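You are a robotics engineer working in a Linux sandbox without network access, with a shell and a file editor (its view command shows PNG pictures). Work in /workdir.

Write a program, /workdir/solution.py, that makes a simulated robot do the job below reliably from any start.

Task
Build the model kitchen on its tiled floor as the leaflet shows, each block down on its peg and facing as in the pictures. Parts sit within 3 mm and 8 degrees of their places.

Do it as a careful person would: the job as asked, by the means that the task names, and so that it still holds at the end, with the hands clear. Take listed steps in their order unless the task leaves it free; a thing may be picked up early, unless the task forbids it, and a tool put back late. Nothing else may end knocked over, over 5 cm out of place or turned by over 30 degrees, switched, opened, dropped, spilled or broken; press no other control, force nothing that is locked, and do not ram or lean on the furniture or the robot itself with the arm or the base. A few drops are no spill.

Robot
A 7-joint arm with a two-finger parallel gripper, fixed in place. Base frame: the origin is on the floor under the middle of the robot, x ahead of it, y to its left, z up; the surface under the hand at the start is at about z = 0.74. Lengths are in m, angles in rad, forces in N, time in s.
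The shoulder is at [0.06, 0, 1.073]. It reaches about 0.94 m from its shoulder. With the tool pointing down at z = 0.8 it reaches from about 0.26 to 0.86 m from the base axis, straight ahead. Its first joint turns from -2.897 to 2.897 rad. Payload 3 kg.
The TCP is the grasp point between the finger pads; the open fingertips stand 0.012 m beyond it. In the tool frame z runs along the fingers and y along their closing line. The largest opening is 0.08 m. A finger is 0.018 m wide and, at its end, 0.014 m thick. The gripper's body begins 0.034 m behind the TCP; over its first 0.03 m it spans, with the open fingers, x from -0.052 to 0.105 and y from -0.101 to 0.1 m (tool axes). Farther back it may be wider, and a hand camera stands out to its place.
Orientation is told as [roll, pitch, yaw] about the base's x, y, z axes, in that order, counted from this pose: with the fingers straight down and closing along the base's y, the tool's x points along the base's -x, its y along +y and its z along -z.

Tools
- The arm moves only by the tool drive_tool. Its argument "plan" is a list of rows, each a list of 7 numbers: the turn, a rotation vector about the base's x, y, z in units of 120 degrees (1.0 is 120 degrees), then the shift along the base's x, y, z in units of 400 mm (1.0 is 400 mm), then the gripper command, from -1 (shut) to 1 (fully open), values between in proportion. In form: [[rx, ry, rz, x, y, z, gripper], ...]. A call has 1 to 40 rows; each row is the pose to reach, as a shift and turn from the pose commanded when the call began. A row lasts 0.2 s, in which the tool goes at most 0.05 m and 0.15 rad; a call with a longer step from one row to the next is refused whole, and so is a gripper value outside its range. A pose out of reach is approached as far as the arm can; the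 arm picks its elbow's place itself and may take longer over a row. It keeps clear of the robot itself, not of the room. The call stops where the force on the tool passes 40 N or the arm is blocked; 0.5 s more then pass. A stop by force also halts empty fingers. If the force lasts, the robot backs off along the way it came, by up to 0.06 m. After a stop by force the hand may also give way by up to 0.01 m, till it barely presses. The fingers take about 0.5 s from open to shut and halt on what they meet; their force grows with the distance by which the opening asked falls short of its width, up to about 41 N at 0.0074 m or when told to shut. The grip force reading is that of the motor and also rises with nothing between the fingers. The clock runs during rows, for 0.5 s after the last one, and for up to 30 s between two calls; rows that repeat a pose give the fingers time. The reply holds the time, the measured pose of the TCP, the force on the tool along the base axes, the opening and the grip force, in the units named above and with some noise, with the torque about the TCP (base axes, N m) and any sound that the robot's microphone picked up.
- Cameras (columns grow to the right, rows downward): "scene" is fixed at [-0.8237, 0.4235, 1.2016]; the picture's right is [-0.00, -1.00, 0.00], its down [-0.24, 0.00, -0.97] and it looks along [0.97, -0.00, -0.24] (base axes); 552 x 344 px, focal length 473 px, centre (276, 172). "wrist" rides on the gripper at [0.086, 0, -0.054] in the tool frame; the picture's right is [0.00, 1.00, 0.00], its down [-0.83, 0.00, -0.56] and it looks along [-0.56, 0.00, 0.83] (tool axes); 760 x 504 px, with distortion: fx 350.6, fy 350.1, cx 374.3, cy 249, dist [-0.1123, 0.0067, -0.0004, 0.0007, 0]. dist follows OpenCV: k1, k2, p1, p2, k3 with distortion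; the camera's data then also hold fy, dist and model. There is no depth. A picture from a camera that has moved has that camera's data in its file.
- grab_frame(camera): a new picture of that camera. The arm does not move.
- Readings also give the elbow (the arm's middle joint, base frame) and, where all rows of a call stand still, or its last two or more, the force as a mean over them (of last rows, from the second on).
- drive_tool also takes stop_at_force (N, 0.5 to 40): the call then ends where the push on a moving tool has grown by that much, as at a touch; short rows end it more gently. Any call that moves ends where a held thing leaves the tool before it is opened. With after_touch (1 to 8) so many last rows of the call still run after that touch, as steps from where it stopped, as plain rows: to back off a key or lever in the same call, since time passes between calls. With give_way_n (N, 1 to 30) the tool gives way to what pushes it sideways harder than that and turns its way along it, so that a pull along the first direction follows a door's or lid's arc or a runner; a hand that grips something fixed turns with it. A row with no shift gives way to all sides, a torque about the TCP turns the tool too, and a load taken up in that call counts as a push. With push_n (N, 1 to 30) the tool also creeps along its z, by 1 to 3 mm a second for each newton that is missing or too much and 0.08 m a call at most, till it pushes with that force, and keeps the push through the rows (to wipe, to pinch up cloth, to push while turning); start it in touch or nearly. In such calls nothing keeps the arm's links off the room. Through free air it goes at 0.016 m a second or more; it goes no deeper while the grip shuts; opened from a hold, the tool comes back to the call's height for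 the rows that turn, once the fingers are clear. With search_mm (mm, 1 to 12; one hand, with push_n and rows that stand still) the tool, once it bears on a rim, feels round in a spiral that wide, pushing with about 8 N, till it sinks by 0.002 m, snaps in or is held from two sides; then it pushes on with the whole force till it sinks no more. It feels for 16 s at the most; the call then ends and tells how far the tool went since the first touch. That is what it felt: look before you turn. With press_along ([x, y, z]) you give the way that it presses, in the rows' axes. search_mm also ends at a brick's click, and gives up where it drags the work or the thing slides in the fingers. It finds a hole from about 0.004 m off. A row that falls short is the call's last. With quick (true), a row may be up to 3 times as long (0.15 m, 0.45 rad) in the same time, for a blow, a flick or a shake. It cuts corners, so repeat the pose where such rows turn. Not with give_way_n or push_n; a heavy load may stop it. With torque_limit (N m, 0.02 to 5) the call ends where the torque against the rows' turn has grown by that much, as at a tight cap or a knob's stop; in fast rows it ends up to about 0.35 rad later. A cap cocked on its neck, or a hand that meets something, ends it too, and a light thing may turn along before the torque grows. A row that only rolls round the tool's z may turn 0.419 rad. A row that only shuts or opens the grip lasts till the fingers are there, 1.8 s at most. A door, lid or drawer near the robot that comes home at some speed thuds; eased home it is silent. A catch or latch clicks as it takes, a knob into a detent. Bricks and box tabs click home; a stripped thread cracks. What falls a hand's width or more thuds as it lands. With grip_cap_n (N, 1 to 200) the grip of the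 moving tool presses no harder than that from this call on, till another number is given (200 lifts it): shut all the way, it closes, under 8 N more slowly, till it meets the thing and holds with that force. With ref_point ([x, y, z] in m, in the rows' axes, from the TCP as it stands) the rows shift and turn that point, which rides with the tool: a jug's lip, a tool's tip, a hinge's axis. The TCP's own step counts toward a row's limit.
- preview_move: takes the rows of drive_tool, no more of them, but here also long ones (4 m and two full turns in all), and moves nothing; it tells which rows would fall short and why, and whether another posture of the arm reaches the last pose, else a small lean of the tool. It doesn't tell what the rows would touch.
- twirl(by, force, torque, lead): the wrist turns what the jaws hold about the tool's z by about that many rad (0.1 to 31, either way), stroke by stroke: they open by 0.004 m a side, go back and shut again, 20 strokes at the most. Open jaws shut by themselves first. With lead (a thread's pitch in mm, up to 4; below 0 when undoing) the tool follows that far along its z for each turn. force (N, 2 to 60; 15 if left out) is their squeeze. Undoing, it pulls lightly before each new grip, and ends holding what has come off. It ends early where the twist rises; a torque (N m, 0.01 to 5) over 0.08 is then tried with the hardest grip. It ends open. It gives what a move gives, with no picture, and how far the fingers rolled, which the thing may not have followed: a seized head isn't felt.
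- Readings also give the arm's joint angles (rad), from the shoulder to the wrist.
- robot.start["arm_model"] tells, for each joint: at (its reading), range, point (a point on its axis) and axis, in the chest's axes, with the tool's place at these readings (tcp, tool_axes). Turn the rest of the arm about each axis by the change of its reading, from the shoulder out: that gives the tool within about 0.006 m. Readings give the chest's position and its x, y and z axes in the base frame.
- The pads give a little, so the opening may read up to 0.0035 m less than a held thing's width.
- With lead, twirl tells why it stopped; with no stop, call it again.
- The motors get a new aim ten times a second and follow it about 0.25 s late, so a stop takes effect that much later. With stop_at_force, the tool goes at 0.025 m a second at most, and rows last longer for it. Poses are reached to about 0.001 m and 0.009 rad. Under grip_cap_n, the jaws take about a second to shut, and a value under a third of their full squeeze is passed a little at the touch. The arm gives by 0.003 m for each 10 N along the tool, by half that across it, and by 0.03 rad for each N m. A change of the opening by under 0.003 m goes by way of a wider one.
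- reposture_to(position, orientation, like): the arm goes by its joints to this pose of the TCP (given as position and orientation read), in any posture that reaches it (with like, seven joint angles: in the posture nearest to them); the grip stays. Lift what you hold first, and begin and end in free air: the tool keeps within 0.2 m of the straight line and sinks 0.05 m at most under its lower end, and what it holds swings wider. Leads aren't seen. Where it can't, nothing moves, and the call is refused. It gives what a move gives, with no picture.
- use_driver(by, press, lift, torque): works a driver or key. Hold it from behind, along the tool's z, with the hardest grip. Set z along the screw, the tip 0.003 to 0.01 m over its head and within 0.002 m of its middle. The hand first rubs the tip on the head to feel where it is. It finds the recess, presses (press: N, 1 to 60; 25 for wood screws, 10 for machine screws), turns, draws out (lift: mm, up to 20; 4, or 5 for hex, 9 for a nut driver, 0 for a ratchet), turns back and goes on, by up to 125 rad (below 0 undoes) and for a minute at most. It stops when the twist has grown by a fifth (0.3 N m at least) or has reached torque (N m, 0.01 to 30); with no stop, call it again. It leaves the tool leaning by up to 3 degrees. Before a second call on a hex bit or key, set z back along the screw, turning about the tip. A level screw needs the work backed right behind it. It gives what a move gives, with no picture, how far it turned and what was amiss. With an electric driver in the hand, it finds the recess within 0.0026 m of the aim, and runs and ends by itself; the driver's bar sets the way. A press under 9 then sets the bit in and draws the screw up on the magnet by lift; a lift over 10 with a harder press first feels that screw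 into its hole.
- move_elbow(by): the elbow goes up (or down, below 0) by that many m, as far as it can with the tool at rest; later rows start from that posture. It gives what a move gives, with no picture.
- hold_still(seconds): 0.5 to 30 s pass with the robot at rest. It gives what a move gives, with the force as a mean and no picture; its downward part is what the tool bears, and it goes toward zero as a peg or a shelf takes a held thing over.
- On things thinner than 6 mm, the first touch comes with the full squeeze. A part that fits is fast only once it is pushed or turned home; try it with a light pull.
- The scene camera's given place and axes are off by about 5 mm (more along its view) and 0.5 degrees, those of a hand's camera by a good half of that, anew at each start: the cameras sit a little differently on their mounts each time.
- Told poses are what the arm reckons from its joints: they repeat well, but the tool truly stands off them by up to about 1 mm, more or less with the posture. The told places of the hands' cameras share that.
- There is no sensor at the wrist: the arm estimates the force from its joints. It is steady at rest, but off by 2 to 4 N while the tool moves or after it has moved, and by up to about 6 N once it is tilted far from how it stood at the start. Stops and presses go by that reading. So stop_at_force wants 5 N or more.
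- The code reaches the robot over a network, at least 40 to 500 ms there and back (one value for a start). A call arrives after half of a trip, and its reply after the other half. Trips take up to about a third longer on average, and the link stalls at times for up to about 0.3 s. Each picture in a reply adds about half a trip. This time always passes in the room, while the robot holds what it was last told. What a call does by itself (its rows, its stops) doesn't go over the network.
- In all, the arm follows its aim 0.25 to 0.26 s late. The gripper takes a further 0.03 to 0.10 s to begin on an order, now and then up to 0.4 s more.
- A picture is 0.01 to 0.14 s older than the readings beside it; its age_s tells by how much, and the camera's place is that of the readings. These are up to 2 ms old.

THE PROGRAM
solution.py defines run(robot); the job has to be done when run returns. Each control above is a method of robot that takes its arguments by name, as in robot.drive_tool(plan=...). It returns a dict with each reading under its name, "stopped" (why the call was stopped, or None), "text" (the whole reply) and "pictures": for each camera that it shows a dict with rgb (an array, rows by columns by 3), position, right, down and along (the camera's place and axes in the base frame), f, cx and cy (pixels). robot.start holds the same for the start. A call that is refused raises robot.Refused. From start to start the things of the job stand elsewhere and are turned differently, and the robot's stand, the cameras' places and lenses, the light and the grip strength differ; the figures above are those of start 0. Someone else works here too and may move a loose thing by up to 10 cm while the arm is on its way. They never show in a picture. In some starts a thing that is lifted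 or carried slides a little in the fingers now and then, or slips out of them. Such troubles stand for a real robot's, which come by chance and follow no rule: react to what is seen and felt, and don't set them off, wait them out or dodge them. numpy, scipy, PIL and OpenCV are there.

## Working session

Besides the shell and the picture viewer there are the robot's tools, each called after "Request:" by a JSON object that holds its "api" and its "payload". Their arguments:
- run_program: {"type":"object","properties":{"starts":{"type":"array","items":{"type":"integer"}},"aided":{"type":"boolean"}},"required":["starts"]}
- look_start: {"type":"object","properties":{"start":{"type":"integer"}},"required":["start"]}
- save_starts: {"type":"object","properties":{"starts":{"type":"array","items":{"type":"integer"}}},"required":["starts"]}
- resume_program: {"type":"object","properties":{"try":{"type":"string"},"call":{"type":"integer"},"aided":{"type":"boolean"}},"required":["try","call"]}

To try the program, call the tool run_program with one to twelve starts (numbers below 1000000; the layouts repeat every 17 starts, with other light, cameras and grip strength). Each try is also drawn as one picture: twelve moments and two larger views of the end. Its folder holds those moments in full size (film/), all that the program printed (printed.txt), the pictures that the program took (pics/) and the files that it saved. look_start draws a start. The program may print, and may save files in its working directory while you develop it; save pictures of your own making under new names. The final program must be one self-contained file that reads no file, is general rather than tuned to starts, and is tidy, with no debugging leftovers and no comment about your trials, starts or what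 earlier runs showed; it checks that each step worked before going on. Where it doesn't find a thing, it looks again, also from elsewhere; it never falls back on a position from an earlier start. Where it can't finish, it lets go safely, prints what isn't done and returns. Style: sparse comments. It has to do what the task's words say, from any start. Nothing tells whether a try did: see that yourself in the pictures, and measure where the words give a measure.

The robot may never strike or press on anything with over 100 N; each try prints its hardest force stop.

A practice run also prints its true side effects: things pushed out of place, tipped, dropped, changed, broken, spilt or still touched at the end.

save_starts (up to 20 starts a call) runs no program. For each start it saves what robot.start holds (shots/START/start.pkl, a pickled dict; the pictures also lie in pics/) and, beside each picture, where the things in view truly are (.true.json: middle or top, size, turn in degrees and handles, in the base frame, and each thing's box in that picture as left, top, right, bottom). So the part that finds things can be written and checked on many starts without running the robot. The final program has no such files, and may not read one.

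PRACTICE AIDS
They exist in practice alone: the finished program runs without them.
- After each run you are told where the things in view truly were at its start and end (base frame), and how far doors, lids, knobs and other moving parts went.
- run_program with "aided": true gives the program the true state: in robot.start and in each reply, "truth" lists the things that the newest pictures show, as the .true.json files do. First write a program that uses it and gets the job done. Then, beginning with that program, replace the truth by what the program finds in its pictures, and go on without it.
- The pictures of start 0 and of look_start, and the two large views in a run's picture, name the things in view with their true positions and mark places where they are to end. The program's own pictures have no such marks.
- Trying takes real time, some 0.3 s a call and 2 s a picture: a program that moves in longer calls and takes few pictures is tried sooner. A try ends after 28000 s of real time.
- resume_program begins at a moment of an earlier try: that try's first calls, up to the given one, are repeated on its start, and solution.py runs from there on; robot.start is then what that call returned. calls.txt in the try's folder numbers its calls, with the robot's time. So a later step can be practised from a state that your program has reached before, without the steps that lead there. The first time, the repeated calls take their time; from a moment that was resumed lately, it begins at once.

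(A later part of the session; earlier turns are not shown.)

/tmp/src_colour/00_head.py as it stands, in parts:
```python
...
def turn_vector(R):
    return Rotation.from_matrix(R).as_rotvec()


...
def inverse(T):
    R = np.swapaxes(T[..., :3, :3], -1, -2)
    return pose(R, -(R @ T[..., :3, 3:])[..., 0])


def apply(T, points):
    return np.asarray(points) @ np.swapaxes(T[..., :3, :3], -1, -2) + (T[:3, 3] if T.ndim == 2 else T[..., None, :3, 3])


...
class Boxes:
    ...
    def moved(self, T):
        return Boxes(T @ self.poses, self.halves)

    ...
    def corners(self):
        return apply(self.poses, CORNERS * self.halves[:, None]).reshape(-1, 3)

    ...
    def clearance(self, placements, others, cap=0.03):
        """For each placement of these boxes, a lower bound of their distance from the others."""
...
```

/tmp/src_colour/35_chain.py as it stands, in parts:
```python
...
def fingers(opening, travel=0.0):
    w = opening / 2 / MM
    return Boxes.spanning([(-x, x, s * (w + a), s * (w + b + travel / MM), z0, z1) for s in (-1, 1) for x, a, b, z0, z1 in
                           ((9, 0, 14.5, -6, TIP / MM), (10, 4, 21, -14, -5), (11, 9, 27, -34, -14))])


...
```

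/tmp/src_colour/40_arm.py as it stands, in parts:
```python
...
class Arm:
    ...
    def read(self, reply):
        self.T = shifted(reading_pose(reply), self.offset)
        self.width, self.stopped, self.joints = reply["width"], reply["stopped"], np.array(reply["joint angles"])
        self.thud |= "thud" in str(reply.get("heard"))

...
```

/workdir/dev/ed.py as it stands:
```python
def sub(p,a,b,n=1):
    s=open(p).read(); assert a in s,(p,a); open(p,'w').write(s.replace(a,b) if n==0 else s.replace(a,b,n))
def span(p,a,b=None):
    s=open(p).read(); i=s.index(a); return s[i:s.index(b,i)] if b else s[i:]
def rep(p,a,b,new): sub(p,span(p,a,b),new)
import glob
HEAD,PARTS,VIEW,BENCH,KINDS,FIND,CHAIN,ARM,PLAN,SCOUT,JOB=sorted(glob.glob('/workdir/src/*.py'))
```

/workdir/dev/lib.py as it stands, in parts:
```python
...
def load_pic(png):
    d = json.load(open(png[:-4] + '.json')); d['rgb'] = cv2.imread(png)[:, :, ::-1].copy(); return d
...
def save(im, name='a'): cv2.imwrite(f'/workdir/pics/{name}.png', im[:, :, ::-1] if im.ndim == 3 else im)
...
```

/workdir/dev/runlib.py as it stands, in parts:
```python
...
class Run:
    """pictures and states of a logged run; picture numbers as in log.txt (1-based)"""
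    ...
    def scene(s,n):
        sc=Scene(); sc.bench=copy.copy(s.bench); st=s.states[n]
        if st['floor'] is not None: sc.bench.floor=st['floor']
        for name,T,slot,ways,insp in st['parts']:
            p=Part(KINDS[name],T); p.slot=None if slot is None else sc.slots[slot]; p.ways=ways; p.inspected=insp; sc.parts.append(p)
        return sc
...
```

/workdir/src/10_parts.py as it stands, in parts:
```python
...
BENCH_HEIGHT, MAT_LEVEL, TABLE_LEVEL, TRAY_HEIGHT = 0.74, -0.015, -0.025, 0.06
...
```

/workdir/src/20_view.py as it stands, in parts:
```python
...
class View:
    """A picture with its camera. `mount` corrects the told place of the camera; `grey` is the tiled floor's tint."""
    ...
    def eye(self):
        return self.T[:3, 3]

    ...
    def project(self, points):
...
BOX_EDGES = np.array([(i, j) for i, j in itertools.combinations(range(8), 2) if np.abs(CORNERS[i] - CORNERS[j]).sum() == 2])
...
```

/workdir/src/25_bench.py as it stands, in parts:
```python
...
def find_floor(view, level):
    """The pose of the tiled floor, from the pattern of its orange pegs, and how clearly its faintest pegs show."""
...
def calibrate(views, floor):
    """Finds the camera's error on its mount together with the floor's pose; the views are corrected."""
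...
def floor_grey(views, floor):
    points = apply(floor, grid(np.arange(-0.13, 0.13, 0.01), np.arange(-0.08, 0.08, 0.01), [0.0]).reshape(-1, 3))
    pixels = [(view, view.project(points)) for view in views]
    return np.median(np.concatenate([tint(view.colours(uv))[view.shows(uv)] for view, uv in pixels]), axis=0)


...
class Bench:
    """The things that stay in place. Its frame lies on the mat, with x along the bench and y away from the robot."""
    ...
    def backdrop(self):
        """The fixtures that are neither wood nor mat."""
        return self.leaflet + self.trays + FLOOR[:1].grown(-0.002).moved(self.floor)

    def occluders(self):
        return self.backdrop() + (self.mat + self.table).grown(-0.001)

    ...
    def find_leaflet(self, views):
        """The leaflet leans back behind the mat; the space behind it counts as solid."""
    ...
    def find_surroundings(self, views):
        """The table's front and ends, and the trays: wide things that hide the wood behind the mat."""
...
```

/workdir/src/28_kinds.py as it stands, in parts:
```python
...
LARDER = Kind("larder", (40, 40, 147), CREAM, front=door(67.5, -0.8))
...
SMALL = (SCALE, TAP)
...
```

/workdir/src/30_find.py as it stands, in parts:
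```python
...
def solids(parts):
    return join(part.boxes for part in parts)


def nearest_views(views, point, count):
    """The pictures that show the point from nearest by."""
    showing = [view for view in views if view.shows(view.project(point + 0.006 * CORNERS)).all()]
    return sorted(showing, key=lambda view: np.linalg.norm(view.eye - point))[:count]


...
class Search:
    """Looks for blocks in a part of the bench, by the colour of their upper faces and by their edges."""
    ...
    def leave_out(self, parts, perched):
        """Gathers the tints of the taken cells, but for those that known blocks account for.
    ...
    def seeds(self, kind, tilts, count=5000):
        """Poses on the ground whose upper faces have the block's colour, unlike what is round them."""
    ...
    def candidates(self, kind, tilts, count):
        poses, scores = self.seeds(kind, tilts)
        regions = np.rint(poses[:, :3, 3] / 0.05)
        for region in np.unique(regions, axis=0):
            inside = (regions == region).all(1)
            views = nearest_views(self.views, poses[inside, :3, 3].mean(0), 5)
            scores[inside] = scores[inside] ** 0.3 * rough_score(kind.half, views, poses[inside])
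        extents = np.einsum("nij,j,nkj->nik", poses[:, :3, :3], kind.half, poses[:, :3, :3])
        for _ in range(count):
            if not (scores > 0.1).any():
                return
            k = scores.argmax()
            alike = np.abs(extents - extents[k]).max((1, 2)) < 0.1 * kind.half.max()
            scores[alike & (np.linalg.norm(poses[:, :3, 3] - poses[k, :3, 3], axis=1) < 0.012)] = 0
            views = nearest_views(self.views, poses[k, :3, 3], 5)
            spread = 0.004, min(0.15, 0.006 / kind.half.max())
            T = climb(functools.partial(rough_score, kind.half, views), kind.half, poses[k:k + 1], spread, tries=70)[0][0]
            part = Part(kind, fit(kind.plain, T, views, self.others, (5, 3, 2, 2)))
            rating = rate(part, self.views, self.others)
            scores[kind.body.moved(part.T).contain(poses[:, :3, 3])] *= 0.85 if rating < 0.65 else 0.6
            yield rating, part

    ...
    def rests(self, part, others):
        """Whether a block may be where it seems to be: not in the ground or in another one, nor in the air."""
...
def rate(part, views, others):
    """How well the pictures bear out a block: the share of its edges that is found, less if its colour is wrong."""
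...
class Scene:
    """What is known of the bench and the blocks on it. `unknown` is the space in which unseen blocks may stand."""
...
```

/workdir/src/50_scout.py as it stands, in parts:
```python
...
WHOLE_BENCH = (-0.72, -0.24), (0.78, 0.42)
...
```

```bash
cd /workdir; cat > /tmp/l10.py <<'EOF'
exec(open('dev/runlib.py').read())
R=Run('033_start78')
def view(n):
    p=load_pic(R.files[n-1])
    return View(p,np.eye(4),fingers(R.states[n]['width']).moved(inverse(R.L['camera'])))
k=next(n for n in R.states if R.states[n]['floor'] is not None)-5
floor,clarity=find_floor(view(k),BENCH_HEIGHT-TABLE_LEVEL); V=[view(n) for n in range(k+1,k+5)]
floor,mount=calibrate(V,floor); grey=floor_grey(V,floor); V+=[view(n) for n in range(k+5,k+19)]
for v in V: v.grey=grey; v.T=v.told@mount
sc=Scene(); sc.bench=b=Bench(V[:4],floor,np.array([.06,0,1.07])); b.find_leaflet(V); b.find_surroundings(V)
n=next((n for n in range(19,60) if len(R.states[n]['parts'])>=19)); ref=R.scene(n)
print('leaflet new',apply(inverse(b.frame),b.leaflet.poses[0,:3,3]),b.leaflet.halves, turn_vector(b.frame[:3,:3].T@b.leaflet.poses[0,:3,:3]))
print('leaflet old',apply(inverse(b.frame),ref.bench.leaflet.poses[0,:3,3]),ref.bench.leaflet.halves, turn_vector(b.frame[:3,:3].T@ref.bench.leaflet.poses[0,:3,:3]))
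L=[p for p in ref.parts if p.kind is LARDER and p.T[2,2]<.95][0]
others=b.occluders()+solids(p for p in ref.parts if p is not L)
print('rate',rate(L,V,others),'gap',L.kind.body.clearance(L.T[None],b.leaflet), L.kind.body.clearance(L.T[None],others))
se=Search(b,V,*WHOLE_BENCH); print('rests',se.rests(L,others))
kn=[p for p in ref.parts if p is not L and p.kind not in SMALL]
for tilts in ((0,.3),(0,.3,.6,.9)):
    se.leave_out(kn,False)
    for r,p in se.candidates(LARDER,tilts,12): print(tilts,round(r,2),np.round(apply(inverse(floor),p.centre)*1000),round(math.degrees(math.acos(abs(p.T[2,2])))),se.rests(p,others))
ims=[]
for v in nearest_views(V,L.centre,4):
    im=v.rgb.copy()
    for B,c in ((L.kind.body.moved(L.T),(255,0,0)),(b.leaflet,(0,0,255))):
        C=B.corners()
        for i,j in BOX_EDGES:
            pts=v.project(np.linspace(C[i],C[j],20)); cv2.polylines(im,[np.int32(pts)],False,c,1)
    ims.append(im)
from PIL import Image
Image.fromarray(np.vstack([np.hstack(ims[:2]),np.hstack(ims[2:])])).save('pics/a.png')
EOF
python3 /tmp/l10.py; tail -20 /tmp/reg.txt | cut -c1-200
```

```text
leaflet new [0.0013 0.3995 0.065 ] [[0.21   0.1215 0.15  ]] [-0.5254 -0.0004  0.0081]
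leaflet old [0.0017 0.3461 0.0967] [[0.21   0.0615 0.15  ]] [-0.5324  0.0024  0.0049]
rate 0.7810335667074331 gap [0.0006] [0.0006]
rests True
(0, 0.3) 0.38 [116. 322.  50.] 15 False
(0, 0.3) 0.53 [-84. 276.   4.] 77 False
(0, 0.3) 0.39 [-146.  279.   47.] 16 False
(0, 0.3) 0.45 [ 94. 310.  48.] 16 False
(0, 0.3) 0.46 [ 55. 280.   4.] 86 False
(0, 0.3) 0.39 [-96. 304.  58.] 26 False
(0, 0.3) 0.43 [-151.  260.   52.] 17 False
(0, 0.3) 0.55 [-179.  319.   56.] 29 False
(0, 0.3) 0.4 [116. 311.  50.] 23 False
(0, 0.3) 0.33 [177. 302.  46.] 20 False
(0, 0.3) 0.32 [136. 323.  52.] 15 False
(0, 0.3) 0.32 [169. 282.  53.] 15 False
(0, 0.3, 0.6, 0.9) 0.55 [166. 279.  43.] 40 False
(0, 0.3, 0.6, 0.9) 0.43 [156. 284.  36.] 48 False
(0, 0.3, 0.6, 0.9) 0.56 [-125.  282.   -6.] 88 False
(0, 0.3, 0.6, 0.9) 0.44 [ 54. 282.   4.] 86 False
(0, 0.3, 0.6, 0.9) 0.43 [-158.  271.   52.] 22 False
(0, 0.3, 0.6, 0.9) 0.46 [158. 341.  57.] 45 False
(0, 0.3, 0.6, 0.9) 0.43 [ 97. 307.  59.] 27 False
(0, 0.3, 0.6, 0.9) 0.4 [179. 285.  38.] 44 False
(0, 0.3, 0.6, 0.9) 0.38 [-138.  274.   55.] 16 False
(0, 0.3, 0.6, 0.9) 0.31 [131. 290.  35.] 52 False
(0, 0.3, 0.6, 0.9) 0.38 [-96. 293.  49.] 12 False
(0, 0.3, 0.6, 0.9) 0.33 [-114.  268.   20.] 83 False
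16 41s clarity 0.41 floor 0.0 frame 0 trays 2 missing [] odd [] [(0.75, 'island un'), (0.77, 'oven'), (0.77, 'splashbac')]
DARK
0 52s clarity 0.41 floor 0.0 frame 0 trays 2 missing [] odd [] [(0.64, 'island un'), (0.66, 'oven'), (0.68, 'hob')]
1 62s clarity 0.42 floor 0.0 frame 0 trays 2 missing [] odd [] [(0.6, 'hood'), (0.62, 'low drawe'), (0.67, 'island un')]
2 48s clarity 0.30 floor 0.0 frame 0 trays 2 missing [] odd [] [(0.64, 'oven'), (0.69, 'island un'), (0.7, 'hood')]
3 56s clarity 0.41 floor 0.0 frame 0 trays 2 missing [] odd [] [(0.68, 'fridge'), (0.69, 'island un'), (0.72, 'island un')]
4 64s clarity 0.39 floor 0.0 frame 0 trays 2 missing [] odd ['larder'] [(0.6, 'oven'), (0.68, 'hood'), (0.7, 'island un')]
5 90s clarity 0.42 floor 0.0 frame 0 trays 2 missing [] odd [] [(0.62, 'cupboard'), (0.66, 'larder'), (0.7, 'hood')]
6 53s clarity 0.41 floor 0.0 frame 0 trays 2 missing [] odd [] [(0.7, 'hood'), (0.71, 'oven'), (0.73, 'island un')]
7 55s clarity 0.42 floor 0.0 frame 0 trays 2 missing [] odd [] [(0.61, 'cupboard'), (0.67, 'island un'), (0.68, 'island un')]
8 64s clarity 0.43 floor 0.0 frame 0 trays 2 missing [] odd [] [(0.65, 'hood'), (0.69, 'island un'), (0.7, 'oven')]
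9 50s clarity 0.28 floor 0.0 frame 0 trays 2 missing [] odd [] [(0.7, 'island un'), (0.71, 'fridge'), (0.71, 'island un')]
10 47s clarity 0.41 floor 0.0 frame 0 trays 2 missing [] odd [] [(0.66, 'hood'), (0.69, 'island un'), (0.69, 'island un')]
11 58s clarity 0.41 floor 0.0 frame 0 trays 2 missing [] odd [] [(0.62, 'larder'), (0.63, 'island to'), (0.64, 'island un')]
12 53s clarity 0.43 floor 0.0 frame 0 trays 2 missing [] odd [] [(0.72, 'hood'), (0.75, 'larder'), (0.75, 'oven')]
13 40s clarity 0.42 floor 0.0 frame 0 trays 2 missing [] odd [] [(0.66, 'larder'), (0.67, 'larder'), (0.68, 'island un')]
14 39s clarity 0.41 floor 0.0 frame 0 trays 2 missing [] odd [] [(0.69, 'island un'), (0.7, 'island un'), (0.7, 'larder')]
15 33s clarity 0.42 floor 0.0 frame 0 trays 2 missing [] odd [] [(0.69, 'oven'), (0.72, 'hood'), (0.73, 'island un')]
16 33s clarity 0.41 floor 0.0 frame 0 trays 2 missing [] odd [] [(0.69, 'island un'), (0.74, 'island un'), (0.74, 'oven')]
PLAN
```

View /workdir/pics/a.png

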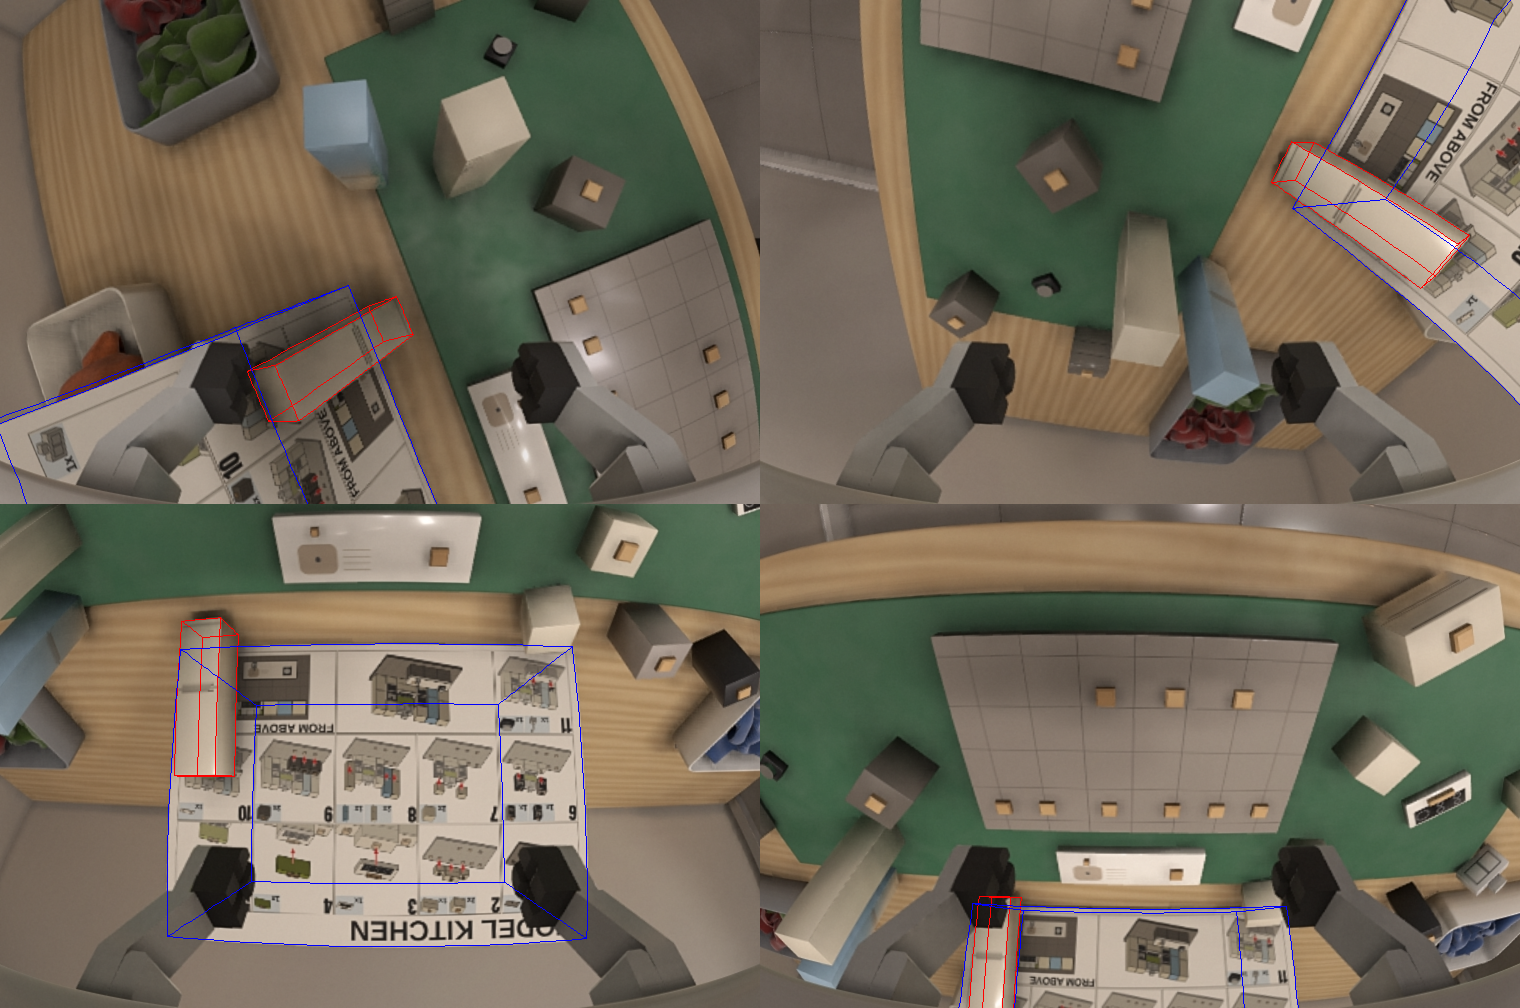

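```bash
cd /workdir; cat > /tmp/e1.py <<'EOF'
exec(open('dev/ed.py').read())
sub(FIND,"""        poses, scores = self.seeds(kind, tilts)
        regions""","""        poses, scores = self.seeds(kind, tilts)
        scores *= kind.body.clearance(poses, self.bench.backdrop(), 0.0) > -0.008
        regions""")
EOF
python3 /tmp/e1.py; python3 /tmp/l10.py; tail -20 /tmp/reg.txt | cut -c1-200 | grep -A100 PLAN
```

```text
leaflet new [0.0013 0.3995 0.065 ] [[0.21   0.1215 0.15  ]] [-0.5254 -0.0004  0.0081]
leaflet old [0.0017 0.3461 0.0967] [[0.21   0.0615 0.15  ]] [-0.5324  0.0024  0.0049]
rate 0.7810335667074331 gap [0.0006] [0.0006]
rests True
(0, 0.3) 0.33 [-161.  274.   50.] 27 False
(0, 0.3) 0.34 [-144.  250.   52.] 18 False
(0, 0.3) 0.41 [156. 261.  59.] 27 True
(0, 0.3) 0.28 [113. 254.  -2.] 85 False
(0, 0.3) 0.22 [-119.  249.   50.] 27 True
(0, 0.3) 0.33 [161. 258.  48.] 11 False
(0, 0.3) 0.28 [113. 262.  23.] 90 False
(0, 0.3) 0.14 [205. 419.  12.] 67 False
(0, 0.3) 0.31 [-146.  240.   57.] 21 False
(0, 0.3) 0.34 [113. 254.  -0.] 70 False
(0, 0.3) 0.35 [-123.  267.   20.] 82 False
(0, 0.3) 0.19 [-108.  212.   50.] 25 True
(0, 0.3, 0.6, 0.9) 0.78 [162. 273.  48.] 32 True
(0, 0.3, 0.6, 0.9) 0.34 [-159.  253.   50.] 43 False
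(0, 0.3, 0.6, 0.9) 0.34 [-156.  281.   47.] 36 False
(0, 0.3, 0.6, 0.9) 0.26 [111. 249.   4.] 89 True
(0, 0.3, 0.6, 0.9) 0.49 [163. 258.  33.] 37 False
(0, 0.3, 0.6, 0.9) 0.29 [-176.  258.   26.] 39 False
(0, 0.3, 0.6, 0.9) 0.27 [-136.  267.   47.] 23 False
(0, 0.3, 0.6, 0.9) 0.21 [128. 288.  23.] 58 False
(0, 0.3, 0.6, 0.9) 0.29 [133. 276.  57.] 42 True
(0, 0.3, 0.6, 0.9) 0.31 [163. 252.  44.] 45 True
(0, 0.3, 0.6, 0.9) 0.04 [-562.  221.   -8.] 89 False
(0, 0.3, 0.6, 0.9) 0.36 [-167.  276.   45.] 28 False
PLAN
```

```bash
cd /workdir; cat dev/all.sh; cat dev/build.sh; for i in $(seq 55); do [ -f /tmp/bash_jobs.1000/3f93467afeee/rc ] && break; sleep 10; done; grep -A100 PLAN /tmp/reg.txt | cut -c1-220
```

```text
#!/bin/bash
cd /workdir; (python3 $1 17 19 21 23 25 27 29 31 33 > /tmp/o1 2>&1 &  python3 $1 18 20 22 24 26 28 30 32 >/tmp/o2 2>&1; wait); sort -s -n -k1,1 /tmp/o1 /tmp/o2
#!/bin/bash
cd /workdir; cat src/*.py $1 > solution.py; python3 -m py_compile solution.py
PLAN
17 89s ! isl>(298,100):6.6/0/0 isl>(199,-49):0.8/15/15 isl>(-180,-79):9.3/16/30 islP:7.7/0/0 isl:4.1/0/0 sca>(219,-9):6.0/20/30
18 107s ! isl>(-589,-69):6.7/0/0 hob>(-509,20)P:9.7/15/15 lar>(110,170):1.9/30/30 isl>(60,-49):6.7/0/0 islP:6.0/0/0 isl>(300,-19):1.8/4/15 isl:4.4/0/0 tap:3.6/15/15 sca>(210,-39):6.2/30/30
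19 64s wid>(2,0):2.7/30/41 low>(-277,-39):1.8/13/30 fri>(542,-79):5.4/15/15 fri:4.2/30/60 isl>(62,-49):7.1/15/15 islP:6.1/0/0 isl>(-247,110)P:15.1/15/15 isl:4.0/0/0
20 105s ! isl>(251,-39):6.8/0/0 hoo>(-388,-79):7.5/0/0 hoo>(-398,-79):3.6/30/60 ove>(-118,160):1.7/0/0 cof>(-388,160):3.2/45/45 isl>(271,100):1.4/15/15 isl>(-178,-39):9.4/30/30 islP:8.2/0/0 isl>(401,-69):1.9/0/0 isl:4.1/
21 99s ! isl>(240,-39):5.6/0/0 hob:3.1/0/0 ove>(-229,90):3.6/27/45 spl>(540,-89):10.8/0/0 spl>(90,-49):4.8/30/60 fri>(510,60):2.7/15/67 lar>(190,40):2.0/6/45 isl>(350,30):0.8/0/0 isl>(-229,-79):1.5/0/0 lar>(540,-39):8.9/
22 68s ! isl>(-571,-89):7.1/0/0 ! sca>(158,170):4.7/0/0 low>(-191,-29):1.7/0/0 cof>(-351,130):1.5/15/15 isl>(28,-9):7.0/0/0 islP:5.6/0/0 isl>(378,50):1.9/1/15 isl:4.4/0/0 tap:4.5/15/15 sca:3.3/15/15
23 57s cof>(177,-51):1.9/0/0 isl>(67,-52):7.1/15/15 islP:6.2/0/0 isl>(-302,-34):2.0/2/15 isl:4.5/0/0
24 65s ! isl>(-349,10):8.4/0/0 ! tap>(160,-79)H:4.6/0/0 low>(-119,150):1.2/0/0 low>(100,-29):3.4/15/15 ove>(-519,70):7.3/0/0 ove>(-509,90):3.0/30/60 isl>(250,-19):1.0/15/15 isl>(70,-49):8.0/30/30 islP:6.3/0/0 isl:4.1/0/0
25 75s ! isl>(-319,100)P:14.9/0/0 spl>(-599,-70):9.4/0/0 spl:5.4/45/45 ove>(-399,-29):5.0/15/15 isl>(60,-39):6.6/0/0 islP:6.1/0/0 isl:4.1/0/0 sca:5.1/15/15
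26 103s ! isl>(-561,60):7.0/0/0 ove>(-91,160):1.2/0/0 low>(-281,160):1.5/0/0 low>(-191,-59):1.4/15/15 spl>(498,-80):10.7/15/15 spl:5.3/45/45 isl>(-261,-19):2.3/17/30 lar>(518,-80):8.7/15/15 lar>(248,60):2.2/30/60 isl>(68
27 75s ! isl>(-329,-20):5.9/0/0 ! fri>(49,160):1.2/15/15 ! lar>(-40,170):0.8/0/0 ! tap>(170,-79)H:8.6/30/30 low>(-539,9):5.6/0/0 low:4.7/45/45 cof:3.4/45/45 lar>(179,160):1.4/13/45 isl>(70,-49):6.9/0/0 islP:6.3/0/0 isl>(
28 86s low:4.4/30/30 ove>(-221,50):2.9/15/15 cof:3.4/45/45 cup>(-191,-9):1.2/12/30 fri>(588,-49):6.1/30/30 fri>(408,30):2.7/30/60 lar>(88,170):1.7/21/60 isl>(68,-49):6.7/0/0 islP:6.3/0/0 isl>(238,10):1.9/15/15 isl>(-331,
29 66s ! isl>(297,-79):6.2/0/0 low>(-312,-79):1.8/15/15 isl>(327,40):0.9/0/0 isl>(27,-9):6.8/0/0 islP:5.5/0/0 isl:4.1/0/0 tap:3.2/15/15
30 47s ! isl>(540,-79):6.6/0/0 ove>(-409,-49):4.6/45/45 isl>(90,-49):8.5/15/15 islP:6.8/0/0 isl:4.4/0/0 tap>(370,0):10.4/15/15 tap:5.8/30/60
31 78s ! isl>(-250,110)P:13.9/0/0 ! lar>(79,160):0.5/0/0 ! isl>(359,-69):1.1/0/0 ! sca>(259,90):6.6/30/30 low:7.0/48/45 cup>(-380,100):3.4/30/30 isl>(-240,-69):1.4/15/15 fri>(-380,80):10.7/45/45 fri>(-380,100):2.3/30/60 
32 56s ! isl>(569,-79):9.3/0/0 low>(-71,160):1.2/15/15 lar>(-281,100):7.4/30/30 isl>(69,-49):8.0/13/0 islP:6.3/0/0 isl>(299,-19):1.6/0/0 isl:4.5/0/0 tap:3.3/0/0
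33 71s ! isl>(-560,-79):6.5/0/0 low>(-200,120):1.0/0/0 hoo>(-190,-29):4.8/15/62 isl>(-210,-59):1.2/15/15 isl>(99,-49):8.1/30/30 islP:7.1/0/0 isl:4.4/0/0 tap>(359,-69):10.2/0/0 tap:5.8/30/60 sca:3.3/15/15
```

```bash
cd /workdir; grep -c -i -E 'stuck|traceback|error' /tmp/reg.txt; CAM=same timeout 570 dev/all.sh dev/stress.py | cut -c1-120
```

```text
0
0 44s clarity 0.42 floor 0.0 frame 0 trays 2 missing [] odd [] [(0.66, 'island un'), (0.67, 'oven'), (0.68, 'hob')]
1 57s clarity 0.42 floor 0.0 frame 0 trays 2 missing [] odd [] [(0.64, 'hood'), (0.66, 'low drawe'), (0.72, 'larder')]
2 41s clarity 0.31 floor 0.0 frame 0 trays 2 missing [] odd [] [(0.7, 'oven'), (0.74, 'hood'), (0.74, 'island to')]
3 59s clarity 0.41 floor 0.0 frame 0 trays 2 missing [] odd [] [(0.71, 'splashbac'), (0.73, 'fridge'), (0.75, 'oven')]
4 53s clarity 0.40 floor 0.0 frame 0 trays 2 missing [] odd ['larder'] [(0.62, 'oven'), (0.71, 'hood'), (0.75, 'hob')]
5 56s clarity 0.43 floor 0.0 frame 0 trays 2 missing [] odd [] [(0.63, 'cupboard'), (0.69, 'larder'), (0.73, 'hood')]
6 37s clarity 0.41 floor 0.0 frame 0 trays 2 missing [] odd [] [(0.73, 'hood'), (0.76, 'oven'), (0.78, 'island un')]
7 47s clarity 0.43 floor 0.0 frame 0 trays 2 missing [] odd [] [(0.63, 'cupboard'), (0.72, 'hood'), (0.72, 'island un')]
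8 48s clarity 0.43 floor 0.0 frame 0 trays 2 missing [] odd [] [(0.69, 'hood'), (0.74, 'oven'), (0.75, 'hob')]
9 45s clarity 0.30 floor 0.0 frame 0 trays 2 missing [] odd [] [(0.75, 'hob'), (0.76, 'fridge'), (0.76, 'hood')]
10 60s clarity 0.42 floor 0.0 frame 0 trays 2 missing [] odd [] [(0.69, 'hood'), (0.73, 'island un'), (0.74, 'island un'
11 59s clarity 0.41 floor 0.0 frame 0 trays 2 missing [] odd [] [(0.64, 'island to'), (0.66, 'larder'), (0.7, 'island un
12 55s clarity 0.43 floor 0.0 frame 0 trays 2 missing [] odd [] [(0.74, 'hood'), (0.75, 'splashbac'), (0.79, 'oven')]
13 55s clarity 0.42 floor 0.0 frame 0 trays 2 missing [] odd [] [(0.71, 'larder'), (0.71, 'oven'), (0.72, 'larder')]
14 51s clarity 0.42 floor 0.0 frame 0 trays 2 missing [] odd [] [(0.72, 'splashbac'), (0.74, 'hood'), (0.75, 'larder')]
15 56s clarity 0.42 floor 0.0 frame 0 trays 2 missing [] odd [] [(0.71, 'oven'), (0.75, 'hood'), (0.77, 'hob')]
16 40s clarity 0.41 floor 0.0 frame 0 trays 2 missing [] odd [] [(0.75, 'island un'), (0.77, 'oven'), (0.77, 'splashbac'
```

```bash
cd /workdir; dev/build.sh dev/logger.py; cp solution.py dev/solution_034.txt; rm -rf /tmp/src_034; cp -r src /tmp/src_034; free -m; df -h /workdir /tmp | cat
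```

```text
               total        used        free      shared  buff/cache   available
Mem:            3987         354        3208          13         657        3632
Swap:              0           0           0
Filesystem      Size  Used Avail Use% Mounted on
/dev/vda        252G  6.0G   76G   8% /
/dev/vda        252G  6.0G   76G   8% /
```

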